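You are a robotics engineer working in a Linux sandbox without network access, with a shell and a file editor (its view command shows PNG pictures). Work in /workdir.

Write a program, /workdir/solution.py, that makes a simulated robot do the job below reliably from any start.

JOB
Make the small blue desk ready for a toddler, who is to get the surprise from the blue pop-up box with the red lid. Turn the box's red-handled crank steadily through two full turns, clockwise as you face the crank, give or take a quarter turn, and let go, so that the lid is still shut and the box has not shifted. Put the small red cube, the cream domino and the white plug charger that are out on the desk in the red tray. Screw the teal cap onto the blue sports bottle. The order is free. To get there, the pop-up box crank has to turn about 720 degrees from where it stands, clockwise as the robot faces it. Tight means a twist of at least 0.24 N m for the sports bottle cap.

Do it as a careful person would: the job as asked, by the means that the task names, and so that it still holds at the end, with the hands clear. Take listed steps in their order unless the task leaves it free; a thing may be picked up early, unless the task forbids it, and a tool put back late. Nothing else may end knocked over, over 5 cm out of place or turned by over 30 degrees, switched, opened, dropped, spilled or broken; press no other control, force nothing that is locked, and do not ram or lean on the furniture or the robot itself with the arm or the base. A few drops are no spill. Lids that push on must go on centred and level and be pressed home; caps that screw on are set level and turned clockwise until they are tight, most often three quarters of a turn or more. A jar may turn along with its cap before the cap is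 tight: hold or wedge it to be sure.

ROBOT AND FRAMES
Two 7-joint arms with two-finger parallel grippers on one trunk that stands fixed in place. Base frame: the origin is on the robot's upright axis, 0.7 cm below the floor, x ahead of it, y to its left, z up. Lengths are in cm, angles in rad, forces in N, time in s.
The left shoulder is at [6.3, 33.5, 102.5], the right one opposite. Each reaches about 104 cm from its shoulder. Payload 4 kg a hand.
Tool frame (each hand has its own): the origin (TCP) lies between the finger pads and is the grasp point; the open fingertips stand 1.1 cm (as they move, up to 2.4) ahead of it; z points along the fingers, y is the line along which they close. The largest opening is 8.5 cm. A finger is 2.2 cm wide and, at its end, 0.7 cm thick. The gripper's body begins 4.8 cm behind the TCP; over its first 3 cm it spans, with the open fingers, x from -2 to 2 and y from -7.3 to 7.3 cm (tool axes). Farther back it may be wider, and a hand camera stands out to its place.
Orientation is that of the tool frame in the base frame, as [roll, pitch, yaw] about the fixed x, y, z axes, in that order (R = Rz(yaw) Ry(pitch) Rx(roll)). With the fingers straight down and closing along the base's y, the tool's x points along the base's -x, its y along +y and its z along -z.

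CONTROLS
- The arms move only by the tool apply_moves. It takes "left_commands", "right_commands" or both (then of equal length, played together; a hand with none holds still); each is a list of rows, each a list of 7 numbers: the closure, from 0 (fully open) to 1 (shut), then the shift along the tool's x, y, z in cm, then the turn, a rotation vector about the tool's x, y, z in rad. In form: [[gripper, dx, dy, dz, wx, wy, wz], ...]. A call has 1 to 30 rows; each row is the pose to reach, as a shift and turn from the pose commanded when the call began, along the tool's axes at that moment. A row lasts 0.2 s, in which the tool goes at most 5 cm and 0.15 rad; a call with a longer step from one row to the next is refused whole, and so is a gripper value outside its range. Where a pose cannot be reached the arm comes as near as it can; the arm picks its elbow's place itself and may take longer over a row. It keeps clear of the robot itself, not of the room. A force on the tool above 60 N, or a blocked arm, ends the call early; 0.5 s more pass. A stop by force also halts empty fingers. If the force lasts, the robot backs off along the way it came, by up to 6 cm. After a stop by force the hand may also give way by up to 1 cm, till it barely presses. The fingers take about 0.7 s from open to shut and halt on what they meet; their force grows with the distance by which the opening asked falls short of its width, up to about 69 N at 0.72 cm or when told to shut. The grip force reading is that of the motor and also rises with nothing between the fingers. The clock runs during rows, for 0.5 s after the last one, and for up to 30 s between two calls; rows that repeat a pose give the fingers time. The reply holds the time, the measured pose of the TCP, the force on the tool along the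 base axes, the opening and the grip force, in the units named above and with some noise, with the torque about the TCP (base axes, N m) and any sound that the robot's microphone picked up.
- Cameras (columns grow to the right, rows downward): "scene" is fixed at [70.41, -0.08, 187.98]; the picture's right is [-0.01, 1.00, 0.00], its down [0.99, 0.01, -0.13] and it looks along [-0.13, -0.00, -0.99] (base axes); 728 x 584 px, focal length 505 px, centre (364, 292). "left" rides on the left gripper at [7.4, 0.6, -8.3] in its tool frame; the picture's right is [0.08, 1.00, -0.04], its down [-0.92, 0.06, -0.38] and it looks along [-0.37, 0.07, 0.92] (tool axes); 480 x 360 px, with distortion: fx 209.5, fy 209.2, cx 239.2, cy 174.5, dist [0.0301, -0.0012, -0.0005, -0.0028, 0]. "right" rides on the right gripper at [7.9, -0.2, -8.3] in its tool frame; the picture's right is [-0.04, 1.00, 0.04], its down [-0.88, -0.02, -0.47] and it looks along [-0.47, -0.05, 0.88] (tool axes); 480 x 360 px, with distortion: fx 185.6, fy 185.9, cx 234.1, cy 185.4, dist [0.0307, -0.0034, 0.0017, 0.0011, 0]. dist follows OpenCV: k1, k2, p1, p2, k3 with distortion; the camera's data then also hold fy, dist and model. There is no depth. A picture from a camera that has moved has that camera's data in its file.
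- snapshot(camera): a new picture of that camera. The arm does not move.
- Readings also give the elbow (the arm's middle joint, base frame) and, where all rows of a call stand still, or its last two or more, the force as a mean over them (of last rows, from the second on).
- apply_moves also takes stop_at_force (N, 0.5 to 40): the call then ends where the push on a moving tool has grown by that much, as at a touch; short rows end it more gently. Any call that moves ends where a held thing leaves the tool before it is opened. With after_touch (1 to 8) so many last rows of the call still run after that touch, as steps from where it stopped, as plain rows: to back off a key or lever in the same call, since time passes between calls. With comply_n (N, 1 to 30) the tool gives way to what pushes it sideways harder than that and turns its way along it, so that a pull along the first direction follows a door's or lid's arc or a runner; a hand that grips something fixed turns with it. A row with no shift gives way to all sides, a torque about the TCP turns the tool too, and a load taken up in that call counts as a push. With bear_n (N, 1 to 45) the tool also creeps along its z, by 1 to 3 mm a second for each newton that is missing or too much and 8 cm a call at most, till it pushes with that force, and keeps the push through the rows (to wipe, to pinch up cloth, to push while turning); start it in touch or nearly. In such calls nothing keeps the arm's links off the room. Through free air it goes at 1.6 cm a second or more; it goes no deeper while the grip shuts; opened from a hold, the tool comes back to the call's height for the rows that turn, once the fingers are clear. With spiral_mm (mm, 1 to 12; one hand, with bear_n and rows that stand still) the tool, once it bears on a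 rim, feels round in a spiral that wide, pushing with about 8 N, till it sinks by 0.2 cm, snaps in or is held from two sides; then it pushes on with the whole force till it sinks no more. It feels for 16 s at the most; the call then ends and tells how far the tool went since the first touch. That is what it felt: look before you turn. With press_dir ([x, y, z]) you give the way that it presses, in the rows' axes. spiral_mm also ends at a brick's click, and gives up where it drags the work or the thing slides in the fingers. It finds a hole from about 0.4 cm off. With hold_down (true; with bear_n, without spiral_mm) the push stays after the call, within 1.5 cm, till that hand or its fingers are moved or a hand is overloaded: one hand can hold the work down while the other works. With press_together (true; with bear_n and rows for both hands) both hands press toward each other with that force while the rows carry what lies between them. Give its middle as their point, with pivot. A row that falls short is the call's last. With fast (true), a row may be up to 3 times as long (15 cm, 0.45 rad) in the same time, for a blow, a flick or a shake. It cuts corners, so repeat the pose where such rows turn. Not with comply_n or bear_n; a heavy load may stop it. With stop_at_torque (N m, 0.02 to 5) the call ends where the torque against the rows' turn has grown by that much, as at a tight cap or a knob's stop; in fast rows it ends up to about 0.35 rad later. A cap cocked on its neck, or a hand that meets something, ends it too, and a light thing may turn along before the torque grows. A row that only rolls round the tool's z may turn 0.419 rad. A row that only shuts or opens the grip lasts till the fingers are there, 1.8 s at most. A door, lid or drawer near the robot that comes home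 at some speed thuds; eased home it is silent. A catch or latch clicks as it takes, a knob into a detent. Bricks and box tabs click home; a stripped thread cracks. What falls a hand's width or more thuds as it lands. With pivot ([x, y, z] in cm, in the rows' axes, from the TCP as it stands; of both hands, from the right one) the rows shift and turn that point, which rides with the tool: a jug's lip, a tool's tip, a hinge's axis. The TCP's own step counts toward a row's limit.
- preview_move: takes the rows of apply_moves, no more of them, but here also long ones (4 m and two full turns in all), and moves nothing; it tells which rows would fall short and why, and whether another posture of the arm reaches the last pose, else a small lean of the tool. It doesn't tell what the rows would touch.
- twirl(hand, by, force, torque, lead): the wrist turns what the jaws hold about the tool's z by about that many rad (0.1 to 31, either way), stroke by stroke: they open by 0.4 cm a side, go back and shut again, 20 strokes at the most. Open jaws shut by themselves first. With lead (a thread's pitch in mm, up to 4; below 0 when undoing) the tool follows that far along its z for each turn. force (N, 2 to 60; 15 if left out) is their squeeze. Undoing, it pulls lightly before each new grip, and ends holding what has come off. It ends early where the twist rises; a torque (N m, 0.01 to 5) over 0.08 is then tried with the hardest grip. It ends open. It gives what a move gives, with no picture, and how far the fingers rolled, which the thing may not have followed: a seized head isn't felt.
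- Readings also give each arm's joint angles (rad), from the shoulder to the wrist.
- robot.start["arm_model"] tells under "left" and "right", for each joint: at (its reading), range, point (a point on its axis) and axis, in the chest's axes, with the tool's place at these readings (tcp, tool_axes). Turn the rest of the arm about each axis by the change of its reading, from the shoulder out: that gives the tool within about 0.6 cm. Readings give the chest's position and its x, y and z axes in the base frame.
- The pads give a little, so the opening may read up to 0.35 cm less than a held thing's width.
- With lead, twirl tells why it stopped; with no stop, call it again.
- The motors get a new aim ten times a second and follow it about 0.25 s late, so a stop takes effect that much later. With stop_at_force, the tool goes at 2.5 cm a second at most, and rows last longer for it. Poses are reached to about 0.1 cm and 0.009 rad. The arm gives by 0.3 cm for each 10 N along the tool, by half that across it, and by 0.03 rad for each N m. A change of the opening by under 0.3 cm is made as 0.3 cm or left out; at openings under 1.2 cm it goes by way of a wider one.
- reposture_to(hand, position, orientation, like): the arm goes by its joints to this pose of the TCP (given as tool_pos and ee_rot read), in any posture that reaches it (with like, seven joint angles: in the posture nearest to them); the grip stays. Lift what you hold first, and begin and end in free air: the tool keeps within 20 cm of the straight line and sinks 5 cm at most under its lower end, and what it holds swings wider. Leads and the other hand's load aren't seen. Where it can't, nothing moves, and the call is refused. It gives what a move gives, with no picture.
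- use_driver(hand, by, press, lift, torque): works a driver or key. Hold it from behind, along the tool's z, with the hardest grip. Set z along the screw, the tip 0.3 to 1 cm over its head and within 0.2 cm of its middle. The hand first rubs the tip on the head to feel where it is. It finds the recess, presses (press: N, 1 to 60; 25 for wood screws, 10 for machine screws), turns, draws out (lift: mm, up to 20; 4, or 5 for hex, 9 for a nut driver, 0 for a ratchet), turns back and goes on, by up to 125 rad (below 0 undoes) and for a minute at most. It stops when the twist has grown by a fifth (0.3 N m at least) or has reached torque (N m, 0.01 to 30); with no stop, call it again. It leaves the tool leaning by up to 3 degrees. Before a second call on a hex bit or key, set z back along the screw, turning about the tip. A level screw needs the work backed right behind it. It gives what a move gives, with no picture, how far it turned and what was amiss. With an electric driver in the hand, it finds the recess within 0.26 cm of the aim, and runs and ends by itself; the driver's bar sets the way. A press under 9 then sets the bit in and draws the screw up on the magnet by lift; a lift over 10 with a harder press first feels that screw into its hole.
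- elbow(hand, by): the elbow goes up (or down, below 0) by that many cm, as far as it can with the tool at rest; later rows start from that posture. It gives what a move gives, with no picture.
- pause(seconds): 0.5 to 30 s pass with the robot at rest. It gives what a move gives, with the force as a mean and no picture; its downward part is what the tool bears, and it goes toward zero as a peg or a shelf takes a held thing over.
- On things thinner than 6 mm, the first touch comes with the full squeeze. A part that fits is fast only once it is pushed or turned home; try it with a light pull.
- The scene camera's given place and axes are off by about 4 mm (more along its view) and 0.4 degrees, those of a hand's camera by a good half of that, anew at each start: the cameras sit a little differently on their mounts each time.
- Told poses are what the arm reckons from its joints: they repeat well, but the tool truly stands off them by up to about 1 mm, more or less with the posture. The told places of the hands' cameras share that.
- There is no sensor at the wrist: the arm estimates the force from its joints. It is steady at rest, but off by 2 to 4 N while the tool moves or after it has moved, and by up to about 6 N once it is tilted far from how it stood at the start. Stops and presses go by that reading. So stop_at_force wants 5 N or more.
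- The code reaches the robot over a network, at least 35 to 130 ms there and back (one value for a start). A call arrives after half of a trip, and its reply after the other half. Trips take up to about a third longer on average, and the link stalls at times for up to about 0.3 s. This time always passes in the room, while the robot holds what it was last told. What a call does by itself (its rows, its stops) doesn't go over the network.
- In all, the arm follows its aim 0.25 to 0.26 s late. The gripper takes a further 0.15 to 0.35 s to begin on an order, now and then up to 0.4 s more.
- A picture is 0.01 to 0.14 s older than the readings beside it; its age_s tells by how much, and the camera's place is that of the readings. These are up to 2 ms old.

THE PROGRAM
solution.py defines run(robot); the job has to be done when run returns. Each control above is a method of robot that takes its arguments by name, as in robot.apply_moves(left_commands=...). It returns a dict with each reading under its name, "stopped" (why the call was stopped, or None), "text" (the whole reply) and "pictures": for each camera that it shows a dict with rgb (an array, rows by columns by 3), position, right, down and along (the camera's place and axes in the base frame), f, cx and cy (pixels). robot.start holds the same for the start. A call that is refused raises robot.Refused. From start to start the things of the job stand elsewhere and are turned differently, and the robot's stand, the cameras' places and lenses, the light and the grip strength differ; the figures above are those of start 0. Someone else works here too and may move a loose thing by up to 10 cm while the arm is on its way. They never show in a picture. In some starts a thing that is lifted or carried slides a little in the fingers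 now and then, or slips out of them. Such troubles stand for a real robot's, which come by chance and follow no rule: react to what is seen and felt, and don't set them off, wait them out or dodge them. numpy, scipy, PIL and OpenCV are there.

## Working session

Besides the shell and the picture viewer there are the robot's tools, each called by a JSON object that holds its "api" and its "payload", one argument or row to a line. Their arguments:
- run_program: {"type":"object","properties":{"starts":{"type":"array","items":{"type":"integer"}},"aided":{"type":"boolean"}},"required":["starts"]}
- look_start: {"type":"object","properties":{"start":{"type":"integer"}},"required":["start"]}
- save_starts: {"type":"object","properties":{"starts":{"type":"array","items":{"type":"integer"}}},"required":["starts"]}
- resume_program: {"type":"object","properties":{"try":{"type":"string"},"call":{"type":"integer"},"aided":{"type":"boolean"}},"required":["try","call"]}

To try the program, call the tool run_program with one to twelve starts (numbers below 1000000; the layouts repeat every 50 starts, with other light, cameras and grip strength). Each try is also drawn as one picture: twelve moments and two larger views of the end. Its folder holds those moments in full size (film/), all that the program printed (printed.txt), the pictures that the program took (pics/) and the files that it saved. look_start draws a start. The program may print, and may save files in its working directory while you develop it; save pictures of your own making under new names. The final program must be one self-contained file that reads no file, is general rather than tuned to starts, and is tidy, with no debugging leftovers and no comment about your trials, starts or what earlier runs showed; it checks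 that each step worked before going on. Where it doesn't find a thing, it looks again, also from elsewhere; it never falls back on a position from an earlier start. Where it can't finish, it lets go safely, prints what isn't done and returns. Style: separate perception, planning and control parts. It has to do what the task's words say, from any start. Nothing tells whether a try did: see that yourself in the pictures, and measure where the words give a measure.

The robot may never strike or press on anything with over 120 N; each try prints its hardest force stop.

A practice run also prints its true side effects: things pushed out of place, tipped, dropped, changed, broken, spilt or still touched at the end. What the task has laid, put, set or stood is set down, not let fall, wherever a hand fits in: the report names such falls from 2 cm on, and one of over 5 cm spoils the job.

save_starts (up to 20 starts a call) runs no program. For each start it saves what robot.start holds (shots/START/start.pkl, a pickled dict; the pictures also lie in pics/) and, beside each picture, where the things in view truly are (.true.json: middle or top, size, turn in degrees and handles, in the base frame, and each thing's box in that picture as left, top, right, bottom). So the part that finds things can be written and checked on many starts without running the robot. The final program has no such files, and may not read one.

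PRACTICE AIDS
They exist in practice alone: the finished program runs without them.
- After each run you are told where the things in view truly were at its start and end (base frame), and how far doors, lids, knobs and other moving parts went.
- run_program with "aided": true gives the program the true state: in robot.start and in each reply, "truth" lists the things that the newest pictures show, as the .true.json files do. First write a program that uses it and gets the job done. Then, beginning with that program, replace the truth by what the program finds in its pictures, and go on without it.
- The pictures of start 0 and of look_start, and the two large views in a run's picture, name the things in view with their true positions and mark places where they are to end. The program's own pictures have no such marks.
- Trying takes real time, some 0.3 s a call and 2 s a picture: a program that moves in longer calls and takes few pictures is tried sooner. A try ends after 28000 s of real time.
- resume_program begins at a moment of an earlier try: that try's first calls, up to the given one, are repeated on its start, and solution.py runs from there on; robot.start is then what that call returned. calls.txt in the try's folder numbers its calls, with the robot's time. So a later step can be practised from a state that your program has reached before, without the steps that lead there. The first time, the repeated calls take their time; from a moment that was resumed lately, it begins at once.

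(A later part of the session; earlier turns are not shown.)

```bash
cd /workdir && cat src/e_job.py | head -620
```

```text
# =============================================================================
# The job
# =============================================================================

class Station:
    """The robot at the desk: what it knows, how it looks about and how its hands get around."""

    def __init__(self, robot):
        self.link = Link(robot)
        self.arms = {side: Arm(self.link, side) for side in SIDES}
        pictures = robot.start["pictures"]
        self.camera_offsets = {side: camera_offset(View(pictures[side]), arm.pose)
                               for side, arm in self.arms.items()}
        middle = rough_desk_middle(View(pictures["scene"]))
        self.rest_poses = {side: rest_pose(side, middle) for side in SIDES}
        self.world = None
        self.is_level_felt = False

    def view(self, camera):
        left, right = (arm.balls() for arm in self.arms.values())
        view = View(self.link.picture(camera), left.joined(right))
        if camera in self.arms:
            view.eye = view.eye + self.arms[camera].pose.axes @ self.camera_offsets[camera]
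        if self.world is not None:
            view.desk_outline = self.world.outline()
        return view

    def look_round(self):
        """Survey the desk with both hands out of the way."""
        self.world = survey([self.view(camera) for camera in ("scene", *SIDES)], self.world)

    def find_desk(self):
        """The first survey; while the pop-up box isn't found, the hands try other places in front of the desk."""
        self.stand_back()
        for aside, ahead in ((-14, 0), (10, 0), (-8, 8)):
            if self.world is None:
                for side, arm in self.arms.items():
                    arm.move(self.rest_poses[side].shifted((ahead, aside * SIDES[side], 0)))
                self.look_round()
                for side, arm in self.arms.items():
                    arm.move(self.rest_poses[side])
        if self.world is None:
            raise Setback("the pop-up box isn't to be seen")
        self.look_from_elsewhere()

    def look_from_elsewhere(self):
        """Look for what is missing from places over the desk: in two views at a time, and then in each alone."""
        world = self.world
        if not world.missing:
            return
        views = [self.view("scene")]
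        for side, pose in sorted(lookout_poses(world), key=lambda each: each[0]):
            if world.missing:
                with suppress(Setback):
                    self.rest(self.arms[other_side(side)])
                    self.travel(self.arms[side], pose)
                    views.append(self.view(side))
                    find_things(views[-2:], world, world.missing)
        self.rest(*self.arms.values())
        for view in views:
            find_things([view], world, world.missing)

    def confirm(self, name, seen):
        """Enter what a close look shows of a thing; one that it doesn't show has to be found again."""
        if seen is None:
            self.world.missing |= {name}
            raise Setback(f"the {name} isn't where it was")
        self.world.enter(name, seen)
        return seen

    def obstacles(self, arm, *but):
        return self.world.obstacles(*but) + [self.world.desk, self.arms[other_side(arm.side)].balls()]

    def _try_travel(self, arm, goal, but=(), low=False, then=()):
        ways = routes(arm.side, arm.pose, goal, arm.hand, self.obstacles(arm, *but), self.world.desk, low)
        way = next((way for way in islice(ways, 8) if arm.can_follow([*way, *then])), None)
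        if way is None:
            return False
        with suppress(OutOfReach):
            arm.move(*way, step=2.5 if low else 3.5)
        arm.raise_elbow()
        return np.linalg.norm(arm.pose.p - goal.p) < 2

    def _ready_pose(self, arm, pose):
        return ready_pose(arm.side, pose, self.world.desk, self.obstacles(arm))

    def is_resting(self, arm):
        return np.linalg.norm(arm.pose.p - self.rest_poses[arm.side].p) < 2

    def travel(self, arm, goal, *but, low=False, then=()):
        """Take a hand to goal, clear of everything but the things named, so that it can go on through then.

        With low, a load is kept near the desk. Otherwise the arm takes a fitting posture high over
        the desk's front when it leaves its rest, and again if it can't get there as it stands.
        """
        ready = self._ready_pose(arm, goal)
        if self.is_resting(arm):
            arm.reposture(ready)
        if self._try_travel(arm, goal, but, low, then):
            return
        if not low and self._try_travel(arm, self._ready_pose(arm, arm.pose), but):
            arm.reposture(ready)
        if not self._try_travel(arm, goal, but, low, then):
            raise Setback(f"there is no clear way for the {arm.side} hand")

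    def rest(self, *arms):
        """Take empty hands out of the way."""
        for arm in arms:
            pose = self.rest_poses[arm.side]
            if self.world is not None and not self.is_resting(arm):
                way_out = escape(arm.side, arm.pose, arm.hand, self.obstacles(arm))
                if way_out is not None:
                    arm.move(way_out, step=1.5)
                if not self._try_travel(arm, self._ready_pose(arm, arm.pose)):
                    self.travel(arm, pose)
            if not self.is_resting(arm) or arm.is_twisted():
                arm.reposture(pose)
            if not self.is_resting(arm):
                arm.move(pose)
            arm.open_to(FULL_OPENING)

    def stand_back(self):
        """Let go of everything, take both hands out of the way and look at the desk."""
        for _, arm in product(range(3), self.arms.values()):
            with suppress(Setback):
                if arm.load is not None:
                    self._lower_load(arm)
                self.rest(arm)
        self.look_round()

    @contextmanager
    def carrying(self, arm, solid, name):
        """The gripped thing is part of the hand for now; after a setback it is put back.

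        One that has slipped and was caught again by the closing fingers is set down on the spot.
        """
        arm.carry(solid)
        try:
            yield
        except Setback:
            if arm.load is None:
                self.world.missing |= {name}
            elif apart(arm.pose.p, arm.taken_at.p) > 1:
                arm.move(arm.pose.raised(2), step=1.0)
                self.travel(arm, arm.taken_at.raised(2), name, low=True)
            if arm.is_gripping:
                self._lower_load(arm)
            raise

    @staticmethod
    def _lower_load(arm):
        """Set what the hand holds down on what is under it."""
        arm.feel(arm.pose.raised(arm.taken_at.p[2] - arm.pose.p[2]))
        arm.open_to(min(arm.opening + 1.5, FULL_OPENING))


class Task:
    """One part of the job; it is attempted until a look at the desk shows that it is done."""

    def __init__(self, station, *needs):
        self.station, self.needs = station, needs
        self.attempts = 0

    def has_its_things(self):
        return self.station.world.missing.isdisjoint(self.needs)

    def choose(self, plans):
        """The best plan, and the next one after every second attempt."""
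        if not plans:
            raise Setback("there is no way for the hands to do it")
        return plans[(self.attempts // 2) % len(plans)]


class Stowing(Task):
    """Put one small thing in the tray."""

    def __init__(self, station, name):
        super().__init__(station, name, "tray")
        self.name = name

    def __str__(self):
        return f"putting the {self.name} in the tray"

    def is_done(self):
        world = self.station.world
        return self.has_its_things() and world.tray.holds(world.items[self.name])

    def attempt(self):
        """Plan, and plan anew if a close look shows that the item has moved."""
        for _ in range(3):
            grasp, find_spots = self._plan()
            if self._push_free() if grasp is None else self._transfer(grasp, find_spots):
                return
        raise Setback(f"the {self.name} doesn't stay in its place")

    def _plan(self):
        """A grasp and where it takes the item: to the tray or, failing that, to a handier place."""
        world = self.station.world
        item = world.items[self.name]
        grasps = item_grasps(world, item)
        for find_spots in (self._tray_spots, desk_spots):
            useful = useful_grasps(world, item, grasps, find_spots(world, item))
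            if useful:
                return self.choose(useful), find_spots
        return None, None

    def _approach(self, arm, opening, above, pose):
        """Bring a hand over the item; returns the pose corrected by a close look, or None if it has moved."""
        station, world = self.station, self.station.world
        item = world.items[self.name]
        station.rest(station.arms[other_side(arm.side)])
        arm.open_to(opening)
        station.travel(arm, above, then=[pose])
        area = Solid(item.body.foot, (10, 10, 0))
        seen = find_items([station.view(arm.side)], world, area).get(self.name)
        seen = station.confirm(self.name, seen and seen.aligned_with(item))
        has_moved = np.linalg.norm(seen.whole.corners() - item.whole.corners(), axis=1).max() > 0.8
        return None if has_moved else moved_with(pose, item.body, seen.body)

    def _transfer(self, grasp, find_spots):
        station, arm = self.station, self.station.arms[grasp.side]
        pose = self._approach(arm, grasp.opening, grasp.above, grasp.pose)
        if pose is None:
            return False
        grasp = self._pick(arm, grasp._replace(pose=pose))
        with station.carrying(arm, station.world.items[self.name].whole, self.name):
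            arm.move(arm.pose.raised(CARRY_HEIGHT), step=1.0)
            self._set_down(arm, grasp, find_spots)
        arm.move(arm.pose.raised(5), step=1.5)
        return True

    def _push_free(self):
        """Slide an item that no hand can grip to where there is more room."""
        world = self.station.world
        side, start, end = self.choose(plan_pushes(world, world.items[self.name]))
        arm = self.station.arms[side]
        if self._approach(arm, 0.0, start.raised(5), start) is None:
            return False
        arm.feel(start.raised(-0.8), step=0.4)
        lift = arm.pose.p[2] + 0.25 - start.p[2]
        if lift > 1.0:
            raise Setback(f"the fingers met something beside the {self.name}")
        arm.settle(start.raised(lift))
        arm.feel(end.raised(lift))
        arm.move(arm.pose.shifted(0.1 * (start.p - end.p)), arm.pose.raised(5), step=1.0)
        return True

    def _tray_spots(self, world, item):
        waiting = [each for each in world.items.values() if not world.tray.holds(each)]
        return tray_spots(world, item, is_last=len(waiting) < 2)

    def _follow(self, arm, pose):
        """Look at the item from close by and return the grasp pose for where it now lies."""
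        station, item = self.station, self.station.world.items[self.name]
        seen = station.confirm(self.name, follow_item([station.view(arm.side)], station.world, item))
        return moved_with(pose, item.body, seen.body)

    def _pick(self, arm, grasp):
        station, pose = self.station, grasp.pose
        near = station.world.items[self.name].body.size[2] + 1.5
        arm.move(pose.shifted(-near * pose.axes[:, 2]), step=2.0)
        pose = self._follow(arm, pose)
        arm.settle(pose.shifted(-near * pose.axes[:, 2]))
        if station.world.items[self.name].body.size[2] < THIN:
            pose = self._touch_desk(arm, pose)
        elif arm.feel(pose) and np.linalg.norm(arm.pose.p - pose.p) > 0.5:
            raise Setback(f"the fingers met something beside the {self.name}")
        if not arm.grip(grasp.width + grasp.excess / 2, 0.7 + grasp.excess / 2):
            arm.open_to(grasp.opening)
            raise Setback(f"the fingers didn't close on the {self.name}")
        turned = np.interp(arm.opening - grasp.width, (0, grasp.excess), (grasp.skew, 0))
        station.world.items[self.name] = station.world.items[self.name].turned(turned)
        return grasp._replace(pose=arm.pose, width=arm.opening)

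    def _touch_desk(self, arm, pose):
        """Feel for the desk beside a flat item, and hold the fingertips just over it."""
        world = self.station.world
        arm.settle(pose.raised(1.5))
        if not arm.feel(pose.raised(-2.6), step=0.3):
            raise Setback("the fingers didn't find the desk")
        error = lowest_tip(arm.pose, arm.opening) - world.level
        if abs(error) > (0.4 if self.station.is_level_felt else 1.6):
            self.station.is_level_felt = False
            raise Setback(f"the fingers met something beside the {self.name}")
        world.raise_level(error)
        self.station.is_level_felt = True
        arm.settle(pose.raised(error))
        return pose.raised(error)

    def _set_down(self, arm, grasp, find_spots):
        station, world = self.station, self.station.world
        item = world.items[self.name]
        for _ in range(4):
            options = cheapest_first(set_down_poses(world, item, grasp, find_spots(world, item), 6))
            option = next((each for each in options if np.isfinite(carry_height(world, item, grasp, each[0]))), None)
            if option is None:
                raise Setback(f"there is no place for the {self.name}")
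            pose, spot = option
            station.travel(arm, pose.raised(CARRY_HEIGHT), self.name, low=True)
            before = world.tray.outer
            if apart(before.foot, self._find_tray(arm).outer.foot) < 1.5:
                break
        else:
            raise Setback("the tray doesn't stay in its place")
        if find_spots is not desk_spots:
            pose = moved_with(pose, before, world.tray.outer)
            spot = Solid(world.tray.outer.to_base(before.to_own(spot.foot)), spot.size, spot.yaw)
        arm.settle(pose.raised(2.6))
        if arm.feel(pose.raised(-0.15), step=0.4) and arm.pose.p[2] > pose.p[2] + 1.0:
            raise Setback(f"the {self.name} met something on its way down")
        arm.open_to(release_opening(grasp.width))
        world.items[self.name] = item.lying_as(spot)
        world.missing |= {self.name}

    def _find_tray(self, arm):
        """The tray as the hand sees it; the other cameras help if it isn't where it was."""
        station, world = self.station, self.station.world
        views = [station.view(arm.side)]
        tray = fit_tray(views, world, world.tray.outer, 1.0, 0.1)
        if tray is None:
            tray = find_tray(views + [station.view("scene"), station.view(other_side(arm.side))], world)
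        return station.confirm("tray", tray)


def reach_round_bottle(station, arm, pose, *then):
    """Look at the bottle from the side and put the open fingers round it."""
    world = station.world
    arm.open_to(FULL_OPENING)
    station.travel(arm, backed_off(pose, 9), then=[pose, *then])
    for back in (6.5, 0.0):
        spread = (0.5, 0.5, 0.001, 0.5 if back and not world.is_capped else 0.001)
        hiders = [world.box.body] + (world.cap.solids() if world.is_capped else [])
        before = world.bottle
        seen = station.confirm("bottle", fit_bottle([station.view(arm.side)], before, spread, 1.0, hiders))
        pose = pose.shifted(seen.mouth - before.mouth)
        world.stand_bottle(seen)
        arm.move(backed_off(pose, back), step=0.7)


class BottleMoving(Task):
    """Put the bottle back after it has been carried to where both hands reach it."""
    LIFT = 1.7

    def __init__(self, station):
        super().__init__(station, "bottle")
        self.home = None

    def __str__(self):
        return "putting the bottle back"

    def is_done(self):
        if self.home is not None and self.has_its_things() and apart(self.station.world.bottle.foot, self.home) < 2:
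            self.home = None
        return self.home is None

    def attempt(self):
        self.carry_to(self.home)

    def carry_to(self, place):
        """Take the bottle by its top and carry it just over the desk."""
        station, world = self.station, self.station.world
        side, poses = self.choose([carry for _, track in bottle_tracks(world, place)
                                   for carry in bottle_carries(world, track)])
        arm = station.arms[side]
        reach_round_bottle(station, arm, *poses)
        top, height = world.cap.wall if world.is_capped else world.bottle.neck, arm.pose.p[2]
        if self.home is None:
            self.home = world.bottle.foot
        try:
            if not arm.grip(top.size[0], 1.2):
                raise Setback("the fingers didn't close on the bottle")
            self._carry(arm, top, poses[1:])
        finally:
            if arm.load is not None:
                arm.feel(arm.pose.raised(height - arm.pose.p[2]), step=0.2)
            arm.open_to(FULL_OPENING)
            world.stand_bottle(world.bottle.standing_at(arm.pose.p))
            arm.move(backed_off(arm.pose, 8), step=1.0)
        station.rest(arm)

    def _carry(self, arm, top, poses):
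        """Lift the gripped bottle and go through poses, watching that it doesn't slide down and drag."""
        arm.carry(top)
        gripped, lifted = self.station.view(arm.side), arm.pose.raised(self.LIFT)
        arm.settle(lifted, step=0.4)
        for pose in interpolate([lifted] + [Pose(at_height(each.p, lifted.p[2]), each.axes) for each in poses], 4, 1):
            arm.move(pose, step=1.0)
            if has_slid(gripped, self.station.view(arm.side), top):
                raise Setback("the bottle slid in the fingers")


class Capping(Task):
    """Screw the cap onto the bottle: one hand holds the bottle and the other turns the cap."""
    TIGHT_TWIST, SLIPPING_TWIST = 1.0, 0.6
    HOLDING_FORCE = 12.0
    LEAST_TURN, MOST_TURN = 100 * DEG, 720 * DEG

    def __init__(self, station, mover):
        super().__init__(station, "bottle", "cap")
        self.mover = mover
        self.turned = 0.0
        self.is_engaged = self.is_tight = self.was_undone = False

    def __str__(self):
        return "screwing the cap onto the bottle"

    def is_done(self):
        return self.is_tight and self.station.world.is_capped

    def attempt(self):
        station, world = self.station, self.station.world
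        if not world.is_capped:
            self.is_engaged = self.is_tight = False
        plan = self.choose(plan_capping(world, self.is_engaged))
        if apart(plan.place, world.bottle.foot) > 0.1:
            self.mover.carry_to(plan.place)
        arm, holder = station.arms[plan.side], station.arms[other_side(plan.side)]
        holds = [self._holding_bottle(holder, plan)]
        if not self.is_engaged:
            holds.insert(0 if plan.is_cap_first else 1, self._holding_cap(arm, plan, world.cap.foot))
        with ExitStack() as stack:
            for hold in holds:
                stack.enter_context(hold)
            if not self.is_engaged:
                self._set_cap(arm, plan)
            self._screw(arm, holder, plan.strokes)

    @contextmanager
    def _holding_bottle(self, holder, plan):
        station, world = self.station, self.station.world
        try:
            reach_round_bottle(station, holder, plan.hold.shifted(at_height(world.bottle.foot - plan.place, 0)))
            try:
                if not holder.grip(world.bottle.body.size[0], 0.7):
                    raise Setback("the fingers didn't close on the bottle")
                with holder.pressing_down(self.HOLDING_FORCE):
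                    yield
            finally:
                holder.open_to(FULL_OPENING)
                holder.move(backed_off(holder.aim, 9), step=1.0)
        finally:
            station.rest(holder)

    @contextmanager
    def _holding_cap(self, arm, plan, planned_foot):
        station = self.station
        self._pick_cap(arm, plan.grasp, planned_foot)
        with station.carrying(arm, station.world.cap.solids()[0], "cap"):
            if not station.world.is_capped:
                arm.move(arm.pose.raised(CAP_LIFT), step=1.0)
                station.travel(arm, neck_views(plan.over)[0], "cap")
            yield

    def _pick_cap(self, arm, grasp, planned_foot):
        """Grip the cap; on the desk it gets a close look, on the bottle the other hand has measured its place."""
        station, world = self.station, self.station.world
        arm.open_to(FULL_OPENING)
        station.travel(arm, grasp.above, then=[grasp.pose])
        if not world.is_capped:
            views = [station.view(arm.side)]
            station.confirm("cap", fit_cap(views, world.cap, (0.7, 0.7, 0.05, 0.1, 0.1), 0.9, tall_things(world)))
        shift = at_height(world.cap.foot - planned_foot, 0)
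        arm.settle(grasp.above.shifted(shift))
        if arm.feel(grasp.pose.shifted(shift)) and arm.pose.p[2] > grasp.pose.p[2] + 0.5:
            raise Setback("the fingers met something beside the cap")
        if not arm.grip(world.cap.width, 0.5):
            arm.open_to(FULL_OPENING)
            raise Setback("the fingers didn't close on the cap")

    def _set_cap(self, arm, plan):
        """Set the gripped cap level on the neck, unless it sits there with its thread caught already."""
        world = self.station.world
        if not (world.is_capped and self._resists_pull(arm)):
            if world.is_capped:
                arm.move(arm.taken_at.raised(CAP_LIFT), step=1.0)
            over = plan.over.shifted(at_height(world.bottle.foot - plan.place, 0))
            if not any(self._engage(arm, self._aim_cap(arm, over)) for _ in range(2)):
                raise Setback("the cap's thread didn't catch")
        arm.open_to(FULL_OPENING)
        world.cap = world.cap.seated_on(world.bottle)
        self.is_engaged, self.turned = True, 0.0
        arm.move(backed_off(arm.pose, 7).raised(1), step=1.0)

    def _engage(self, arm, over):
        """Lower the cap from 1 cm over the mouth, circling a little so that the thread finds its start.

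        After a first turn a light pull tells whether it has; if not, the cap is lifted off again.
        """
        world = self.station.world
        seated = over.raised(-1 - Cap.SEAT_DEPTH * world.cap.width)
        arm.move(over.raised(0.5), step=1.5)
        arm.settle(over)
        arm.feel(seated.raised(0.6), force=6.0, step=0.25)
        if arm.pose.p[2] < seated.p[2] + 1.0:
            arm.feel(*helix(seated.raised(0.6), 0.25, 1.2), force=10.0)
            rested = Pose(at_height(seated.p, arm.pose.p[2]), seated.axes)
            turn = [rested.swung(world.bottle.mouth, -angle) for angle in np.linspace(0, FIRST_TURN, 12)]
            arm.play([pose.raised(-0.3) for pose in turn] + turn[-1:])
            if self._resists_pull(arm):
                return True
        arm.move(Pose(at_height(arm.pose.p, over.p[2] + 0.5), arm.pose.axes), step=0.5)
        return False

    @staticmethod
    def _resists_pull(arm):
        start = arm.aim
        arm.feel(start.raised(1.6), force=10.0, step=0.25)
        if arm.pose.p[2] > start.p[2] + 1.15:
            return False
        arm.move(start, step=0.25)
        return True

    def _aim_cap(self, arm, over):
        """The pose that holds the cap 1 cm over the mouth; one camera measures both."""
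        station, world, grip = self.station, self.station.world, arm.taken_at
        views, feet = [], []
        for pose in neck_views(over):
            station.travel(arm, pose, "cap", then=setting_way(over, world.bottle))
            views.append(station.view(arm.side))
            expected = Cap(arm.pose.to_base(grip.to_tool(world.cap.foot) * (1, 0, 1)), world.cap.width,
                           world.cap.yaw + arm.pose.azimuth - grip.azimuth)
            seen = fit_cap(views[-1:], expected, (0.4, 0.4, 0.1, 0.02, 0.1), 0.6)
            if seen is not None:
                feet.append(arm.pose.to_tool(seen.foot))
            for part in ((seen or expected).wall, (seen or expected).spout):
                views[-1].paint(views[-1].clear, part.grown(0.2).corners(), 0)
        bottle = fit_neck(views, world.bottle, [])
        if bottle is None or not feet:
            raise Setback("the neck and the cap aren't both to be seen")
        world.bottle, held = bottle, feet[-1] * (1, 0, 1)
        return over.shifted(bottle.mouth + UP - over.to_base(held))

    def _screw(self, arm, holder, azimuths):
        """Tighten the cap; one that jams early may be cocked, so it is undone once to be set anew."""
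        station = self.station
        centre = station.world.cap.seated_on(station.world.bottle).wall.middle
        first, last = (side_grip(centre, azimuth) for azimuth in (azimuths[0], azimuths[-1]))
        station.travel(arm, backed_off(first, 7), then=[first, last])
        try:
            self._tighten(arm, holder, first, azimuths[0] - azimuths[-1])
            if self.turned < self.LEAST_TURN and not self.was_undone:
                self.is_engaged, self.was_undone = False, True
                for _ in np.arange(0, self.turned + FIRST_TURN, azimuths[0] - azimuths[-1]):
                    with self._gripping_cap(arm, last):
                        arm.move(first, turn=0.05)
                raise Setback("the cap jammed early")
        finally:
            arm.move(backed_off(arm.pose, 8), step=1.0)
        self.is_tight = True

    @contextmanager
    def _gripping_cap(self, arm, pose):
        arm.settle(pose, step=1.0)
        try:
            if not arm.grip(self.station.world.cap.width, 0.5):
                raise Setback("the fingers didn't close on the cap")
            yield
        finally:
            arm.open_to(FULL_OPENING)

    def _tighten(self, arm, holder, first, angle):
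        """Turn the cap clockwise, stroke by stroke, until it sticks and a fresh grip doesn't turn it on."""
        was_stuck = False
        while self.turned < self.MOST_TURN + was_stuck * angle:
            with self._gripping_cap(arm, first):
                turned, is_stuck = self._stroke(arm, holder, first.p, angle)
            self.turned += turned
            if was_stuck and is_stuck and turned < 22 * DEG:
                return
            was_stuck = is_stuck
        self.is_engaged = False
        raise Setback("the cap turns without getting tight")

    def _stroke(self, arm, holder, centre, angle):
        """One stroke; returns how far the hand turned and whether the cap stuck or the pads slipped on it."""
        start, calm, twists = arm.aim, twist_between(arm, holder), [0.0, 0.0]
        for done in np.arange(5 * DEG, angle + DEG, 5 * DEG):
            pose = start.swung(centre, -done).raised(-0.2)
            arm.play([pose] * 3)
            twists.append(twist_between(arm, holder) - calm)
            if twists[-1] > self.TIGHT_TWIST or min(twists[-3:]) > self.SLIPPING_TWIST:
                arm.play([pose.swung(centre, 3 * DEG)] * 2)
                return done, True
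        return angle, False


class Winding(Task):
    """Turn the crank twice while the other hand keeps the box in its place."""
    GOAL, TOLERANCE = 720 * DEG, 25 * DEG
    LID_FORCE = 18.0

    def __init__(self, station):
        super().__init__(station)
        self.first_angle = station.world.box.crank
        self.turned = self.pushed = 0.0

    def __str__(self):
        return f"turning the crank twice (it has turned {self.turned / DEG:.0f} degrees)"

    def is_done(self):
        self._count(self.station.world.box.crank)
        return abs(self.turned - self.GOAL) < 2 * self.TOLERANCE

    def _count(self, angle):
        """The crank stands at angle, somewhere on the way that it was last pushed."""
        middle = self.turned + self.pushed / 2
        self.turned, self.pushed = middle + wrap(angle - self.first_angle - middle), 0.0

    def attempt(self):
        station, world = self.station, self.station.world
        cranking, press = self.choose(plan_cranking(world))
        arm, holder = station.arms[cranking.side], station.arms[other_side(cranking.side)]
        for each in (arm, holder):
            each.open_to(0.0)
        station.travel(holder, lid_press(world.box, *press).raised(5))
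        station.travel(arm, cranking.lookout(world.box), then=cranking.lap(world.box))
        self._measure_box([station.view(side) for side in SIDES], 0.5)
        if not holder.feel(lid_press(world.box, *press).raised(-1.5), force=6.0):
            raise Setback("the hand didn't find the lid")
        with holder.pressing_down(self.LID_FORCE):
```

```bash
cd /workdir && sed -n 620,700p src/e_job.py; cat src/d_control.py; cat dev/wrap.py
```

```text
        with holder.pressing_down(self.LID_FORCE):
            for _ in range(6):
                if self.turned < self.GOAL - self.TOLERANCE:
                    self._turn(arm, cranking)
                    self._measure_box([station.view(arm.side)], 0.1)
        holder.move(holder.pose.raised(5), step=1.0)

    def _measure_box(self, views, doubt):
        world = self.station.world
        crank = find_crank(views, world.box)
        if crank is None:
            raise Setback("the crank's handle isn't to be seen")
        box, support, _ = fit_box(views, replace(world.box, crank=crank),
                                  np.r_[np.multiply((1, 1, 1, 0.4, 0.04), doubt), 0.2], 0.8)
        if support < 0.5:
            raise Setback("the box isn't where it was")
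        world.box = box
        self._count(box.crank)

    def _turn(self, arm, cranking):
        """Go in behind the handle and push it on at an even pace, for as long as it is seen to follow."""
        station, box = self.station, self.station.world.box
        at, goal = box.crank - Cranking.RUN_UP, box.crank + self.GOAL - self.turned
        arm.settle(cranking.entry(box))
        if arm.feel(cranking.pose(box, at), force=6.0):
            raise Setback("the fingers met the crank on their way in")
        while at < goal:
            angles = cranking.run(at, goal)
            self.pushed, at = angles[-1] - at, angles[-1]
            arm.move(*(cranking.pose(box, angle) for angle in angles))
            seen = find_crank([station.view(arm.side)], box)
            if seen is None or abs(wrap(seen - at)) > self.TOLERANCE:
                break
            box.crank = seen
            self._count(seen)
        pushed_box = replace(box, crank=at)
        arm.move(cranking.pose(box, at - Cranking.RUN_UP / 2), cranking.pose(box, at - Cranking.RUN_UP),
                 cranking.entry(pushed_box), step=1.0)
        arm.move(cranking.lookout(box))


def work_through(station, tasks, most_attempts=9):
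    """Attempt the open tasks, looking at the desk anew after each attempt."""
    while True:
        waiting = [task for task in tasks if not task.is_done() and task.attempts < most_attempts]
        if not waiting:
            return
        task = min(waiting, key=lambda each: each.attempts // 3)
        try:
            if not task.has_its_things():
                station.look_from_elsewhere()
            if not task.has_its_things():
                task.attempts += 2
                raise Setback("not all that it needs is to be seen")
            if not task.is_done():
                task.attempt()
        except Setback as setback:
            print(f"Setback in {task}: {setback}.")
        task.attempts += 1
        station.stand_back()


def run(robot):
    station = Station(robot)
    tasks = None
    try:
        station.find_desk()
        mover = BottleMoving(station)
        tasks = [Stowing(station, name) for name in ITEM_NAMES] + [Capping(station, mover), mover, Winding(station)]
        work_through(station, tasks)
    except Setback as setback:
        print(f"Stopped: {setback}.")
    undone = ["the whole job"] if tasks is None else [str(task) for task in tasks if not task.is_done()]
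    print(f"Not done: {'; '.join(undone)}." if undone else "The desk is ready.")
# =============================================================================
# Control: moving an arm and feeling what happens
# =============================================================================

class Setback(Exception):
    """A step didn't work out; the job looks again and decides what to do."""


class OutOfReach(Setback):
    """The arm couldn't follow its rows."""


class Link:
    """The robot together with its latest readings."""

    def __init__(self, robot):
        self.robot = robot
        self.readings = robot.start

    def act(self, control, **arguments):
        """Run a control that gives readings; return why it stopped early, if it did."""
        try:
            self.readings = getattr(self.robot, control)(**arguments)
        except self.robot.Refused as refusal:
            raise Setback(f"the robot refused {control}: {refusal}") from None
        return self.readings["stopped"]

    def picture(self, camera):
        return self.robot.snapshot(camera=camera)["pictures"][camera]


class Arm:
    """One arm. Its aim is the pose last commanded, which differs from its pose while it presses."""
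    MAX_ROWS = 30
    STIFFNESS = 9.0

    def __init__(self, link, side):
        self.link, self.side = link, side
        self.closure = 0.0
        self.load = self.taken_at = None
        self.aim = self.pose

    def reading(self, name):
        return np.array(self.link.readings[f"{self.side}_{name}"], float)

    @property
    def pose(self):
        return Pose(self.reading("tool_pos"), Rotation.from_euler("xyz", self.reading("ee_rot")).as_matrix())

    @property
    def opening(self):
        return float(self.reading("gripper_width"))

    @property
    def is_gripping(self):
        return self.closure == 1.0 and self.opening > 0.3

    @property
    def hand(self):
        """The hand's shape in tool axes, with what it holds."""
        return hand_balls(self.opening) if self.load is None else self.load

    def balls(self):
        """Hand and forearm as they stand."""
        forearm = Balls(np.linspace(wrist_of(self.pose), self.reading("elbow"), 7), np.full(7, 5.5))
        return Balls(self.pose.to_base(self.hand.centres), self.hand.radii).joined(forearm)

    def _rows(self, poses):
        start, rows, before = self.aim, [], np.zeros(3)
        for pose in poses:
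            turn = start.turn_to(pose)
            if np.linalg.norm(turn - before) > np.pi:
                turn *= 1 - 2 * np.pi / np.linalg.norm(turn)
            before = turn
            rows.append([self.closure, *start.to_tool(pose.p).tolist(), *turn.tolist()])
        return {f"{self.side}_commands": rows}

    def can_follow(self, poses):
        """Whether the arm reaches all these poses in turn, from its present posture."""
        way = interpolate([self.aim, *poses], 100.0, 0.8)[:self.MAX_ROWS]
        try:
            return "fall short" not in self.link.robot.preview_move(**self._rows(way))["text"]
        except self.link.robot.Refused:
            return False

    def play(self, poses, **options):
        """One call with a row for each pose; returns why it stopped early, if it did."""
        stopped = self.link.act("apply_moves", **self._rows(poses), **options)
        self.aim = self.pose if stopped else poses[-1]
        if self.load is not None and (not self.is_gripping or "left the tool" in (stopped or "")):
            self.load = None
            raise Setback(f"the {self.side} hand lost what it held")
        return stopped

    def move(self, *poses, step=3.5, turn=0.12):
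        """Go through poses in free air."""
        way = interpolate([self.aim, *poses], step, turn)
        for first in range(0, len(way), self.MAX_ROWS):
            stopped = self.play(way[first:first + self.MAX_ROWS])
            if stopped or np.linalg.norm(self.pose.p - self.aim.p) > 2.0:
                self.aim = self.pose
                if stopped:
                    raise Setback(f"the {self.side} hand was {stopped}")
                raise OutOfReach(f"the {self.side} hand fell short of its aim")
        self.aim = self.pose

    def settle(self, pose, step=2.0):
        """Go to pose and take out what is left of the error."""
        for _ in range(3):
            self.move(pose, step=step)
            if np.linalg.norm(self.pose.p - pose.p) < 0.1 and np.linalg.norm(self.pose.turn_to(pose)) < 0.012:
                break

    def feel(self, *poses, force=8.0, step=0.5):
        """Go slowly through poses; True if something stopped the hand on the way."""
        way = interpolate([self.aim, *poses], step, 0.05)
        return any(self.play(way[first:first + self.MAX_ROWS], stop_at_force=force)
                   for first in range(0, len(way), self.MAX_ROWS))

    @contextmanager
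    def pressing_down(self, force):
        """Push down on what the hand touches for as long as the block lasts."""
        down = (self.aim.axes.T @ -UP).tolist()
        self.play([self.aim] * 8, bear_n=force, press_dir=down, hold_down=True)
        try:
            yield
        finally:
            self.play([self.aim.raised(force / self.STIFFNESS)] * 2)
            self.aim = self.pose

    def open_to(self, opening):
        self.load = None
        self.closure = float(np.clip(1 - opening / FULL_OPENING, 0, 1))
        for _ in range(2):
            if abs(self.opening - opening) > 0.2:
                self.play([self.aim])

    def grip(self, width, tolerance):
        """Shut the fingers; True if they halt at about that width."""
        self.closure = 1.0
        for _ in range(2):
            self.play([self.aim])
            if self.reading("grasp_force") > 20:
                break
        return abs(self.opening - width) < tolerance

    def carry(self, solid):
        """From now on the gripped solid counts as part of the hand."""
        self.load, self.taken_at = loaded_hand(self.opening, self.pose, solid), self.pose

    def is_twisted(self):
        """Whether the arm has wound itself away from its plain posture."""
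        joints, plain = self.reading("joint angles"), posture(self.side, self.pose)
        return np.abs(joints - plain).max() > 0.6

    def raise_elbow(self):
        """Bring a sunken elbow back up, where the plans expect it."""
        if np.linalg.norm(self.reading("elbow") - elbow_of(self.side, self.pose)) > 9:
            with suppress(Setback):
                self.link.act("elbow", hand=self.side, by=30)
            self.aim = self.pose

    def reposture(self, pose):
        """Go to a pose in free air by the joints, ending in the plain posture, if there is a way."""
        with suppress(Setback):
            self.link.act("reposture_to", hand=self.side, position=pose.p.tolist(),
                          orientation=Rotation.from_matrix(pose.axes).as_euler("xyz").tolist(),
                          like=posture(self.side, pose).tolist())
        self.aim = self.pose


def twist_between(arm, holder):
    """The torque with which one hand turns clockwise, seen from above, against the other."""
    return float(arm.reading("ft_torque")[2] - holder.reading("ft_torque")[2]) / 2




# ---- development wrapper ----
import json as _json, pickle as _pickle, time as _time, traceback as _tb, sys as _sys
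np.set_printoptions(precision=2,suppress=True,linewidth=200)
_T={}; _W={}; _LOG=[None]; _N=[0]
def log(*a): print(*a,file=_LOG[0],flush=True)
@@OFF@@
def _state(n):
    t=_T.get(n)
    if not t: return '-'
    return f"{t['centre']} y{t.get('yaw')} t{t.get('tilt')} z{t.get('foot_top_z',[0])[0]}" if 'now' not in t else f"{t['centre']} now {t['now']}"
class _Spy:
    def __init__(s,r):
        s.r=r; s.Refused=r.Refused; s.start=r.start
        if len(s.start.get('pictures',{}))<3 or 'left_tool_pos' not in s.start:
            s.start=dict(r.pause(seconds=.5)); s.start['pictures']={c:r.snapshot(camera=c)['pictures'][c] for c in ('scene','left','right')}
        s.note(s.start)
    def note(s,rep):
        for t in rep.get('truth') or []:
            n=t['name']+('_top' if 'top' in t else ''); _T[n]=t; o=_W.setdefault(n,t)
            if 'centre' not in t: continue
            held=any(rep.get(h+'_grasp_force',0)>20 and rep[h+'_gripper_width']>.5 and apart(rep[h+'_tool_pos'],t['centre'])<3.5 for h in SIDES)
            if np.linalg.norm(np.subtract(o['centre'],t['centre']))>.19:
                if not held and not n.endswith('_top') and 'crank' not in n: log('@',_N[0],n,'moved',np.subtract(t['centre'],o['centre']),'tilt',t.get('tilt'))
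                _W[n]=t
    def __getattr__(s,n):
        def f(**k):
            who='<'.join(x.name for x in _tb.extract_stack()[::-1][1:7] if x.name not in('act','play','g','<genexpr>','picture','work_through','attempt'))[:44]
            _N[0]+=1
            try: rep=getattr(s.r,n)(**k)
            except s.Refused as e: log('   ',_N[0],n,'REFUSED',e); raise
            s.note(rep)
            if n=='preview_move':
                if 'fall short' in rep['text']: log('   ',_N[0],'preview',rep['text'][:200])
            elif n=='snapshot': log('   ',_N[0],'snap',k['camera'],who)
            else:
                h=k.get('hand') or ('left' if 'left_commands' in k else 'right')
                log('   ',_N[0],h[0].upper(),who,'t',rep['clock'],rep[h+'_tool_pos'],'F',rep[h+'_wrist_force'],'Tz',rep['right_ft_torque'][2],rep['left_ft_torque'][2],'w',rep[h+'_gripper_width'],rep[h+'_grasp_force'],('J '+f1(rep[h+'_joint angles'])+' E %d'%rep[h+'_elbow'][2]) if 'travel' in who or 'repos' in who or 'elbow' in who else '',('STOP '+rep['stopped'][8:70].replace('the force on the tool changed','F')) if rep['stopped'] else '',*['SOUND %s'%rep[x] for x in rep if ('sound' in x or 'hear' in x or 'micro' in x) and rep[x]])
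            if n!='preview_move' and 'short' in rep['text']: log('   ',_N[0],'SHORT',[l for l in rep['text'].split('\n') if 'short' in l][0][:180])
            return rep
        return f
def _hook(cls,name,after):
    f=getattr(cls,name)
    def g(self,*a,**k):
        t=_time.process_time()
        try: r=f(self,*a,**k)
        except Setback as e: log('!!',_N[0],name,e); raise
        try:
            m=after(self,r,*a)
            if m is not None: log('#',_N[0],name,'%.1fs'%(_time.process_time()-t),m)
        except Exception as e: log('#',_N[0],name,'(no truth)')
        return r
    setattr(cls,name,g)
def _err(s,*keys): return '|'.join(x for x in errors(s.station.world,_T).split('|') if x[:3] in keys)
def _lr(s,r,*a):
    _pickle.dump(_plain(s.world),open('world%03d.pkl'%_N[0],'wb')); _json.dump(_T,open('truth%03d.json'%_N[0],'w'))
    return errors(s.world,_T) if _T else f'{list(s.world.items)} tray {s.world.tray is not None} bottle {s.world.bottle is not None} cap {s.world.cap is not None} capped {s.world.is_capped} missing {set(s.world.missing) or 0}'
def _plain(x):
    import dataclasses
    if dataclasses.is_dataclass(x): return ('@',type(x).__name__,{f.name:_plain(getattr(x,f.name)) for f in dataclasses.fields(x)})
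    if isinstance(x,dict): return {k:_plain(v) for k,v in x.items()}
    if isinstance(x,list): return [_plain(v) for v in x]
    return x
def _tl(p): return 'az %d tilt %d'%(p.azimuth/DEG,np.arccos(min(1,-p.axes[2,2]))/DEG)
_hook(Station,'look_round',_lr)
_hook(Station,'look_from_elsewhere',lambda s,r:'missing %s '%set(s.world.missing)+' '.join(k[:3]+' '+f1(v.body.foot) for k,v in s.world.items.items()))
_hs=has_slid
def has_slid(b,a,solid):
    inside=b.silhouette(solid.grown(-0.25).corners())&(b.clear>0)
    d=[ndimage.gaussian_laplace(np.log(v.rgb[...,1]+10),2.5)[inside] for v in (b,a)]
    _pickle.dump((b.rgb.astype(np.float16),a.rgb.astype(np.float16),inside),open('slid%03d.pkl'%_N[0],'wb'))
    log('#',_N[0],'corr %.2f'%np.corrcoef(*d)[0,1],_state('sports bottle')); return _hs(b,a,solid)
_hook(Stowing,'_follow',lambda s,r,*a:_err(s,s.name[:3]))
_hook(Stowing,'_touch_desk',lambda s,r,*a:_err(s,'lev'))
_hook(Stowing,'_find_tray',lambda s,r,*a:f1((r.outer.foot-_T['domino tray']['centre'])[:2]))
_hook(Stowing,'_pick',lambda s,r,*a:f'{s.name} {r.side} {_tl(r.pose)} w {r.width} of {r.opening:.1f}')
_hook(Stowing,'_set_down',lambda s,r,*a:_err(s,s.name[:3])+' '+_state(NAMES[s.name]))
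_cb=lambda s,r,*a:'cap '+_state('sports bottle cap')+' bot '+_state('sports bottle')
_rrb=reach_round_bottle
def reach_round_bottle(station,arm,*a):
    _rrb(station,arm,*a); log('#',_N[0],'reach_round',_tl(a[0]),len(a),_err(Task(station),'bot') if _T else '')
_hook(BottleMoving,'carry_to',_cb)
_hook(Winding,'_count',lambda s,r,*a:'%d true %s'%(s.turned/DEG,_T.get('pop-up box crank',{}).get('now')) if _sys._getframe(2).f_code.co_name=='_turn' else None)
_hook(Capping,'_pick_cap',lambda s,r,*a:_err(s,'cap')+' '+_tl(a[0].pose))
_hook(Capping,'_aim_cap',lambda s,r,*a:_err(s,'bot')+' true '+str(a[0].pose.to_tool(tcap(_T['sports bottle cap']).foot))+' miss '+str(r.to_base(a[0].pose.to_tool(tcap(_T['sports bottle cap']).foot))-at_height(_T['sports bottle']['centre'],_T['sports bottle']['foot_top_z'][1]+1))+' tilt %s'%_T['sports bottle cap']['tilt'])
_hook(Capping,'_engage',lambda s,r,*a:str(r)+' '+_cb(s,r))
_hook(Capping,'_stroke',lambda s,r,*a:'%d %s '%(r[0]/DEG,r[1])+('rel %d '%((_T['sports bottle cap']['yaw']-_T['sports bottle']['yaw'])%360)+_cb(s,r) if _T else ''))
_hook(Winding,'_measure_box',lambda s,r,*a:'turned %d '%(s.turned/DEG)+(_err(s,'hdl')+' crank %s lid '%_T['pop-up box crank']['now']+_state('pop-up box lid') if _T else f1(s.station.world.box.lid_top)))
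for _c in (Stowing,Capping,BottleMoving,Winding): _hook(_c,'attempt',lambda s,r:str(s))
_wt=work_through
def work_through(station,tasks,**k):
    log('offsets',station.camera_offsets); _pickle.dump(station.camera_offsets,open('offsets.pkl','wb'))
    _wt(station,[t for t,c in zip(tasks,'dhuccw') if c in ONLY],**k)
_run=run
def run(robot):
    _LOG[0]=open('log.txt','w')
    try: _run(_Spy(robot))
    except Exception: log(_tb.format_exc()); raise
```

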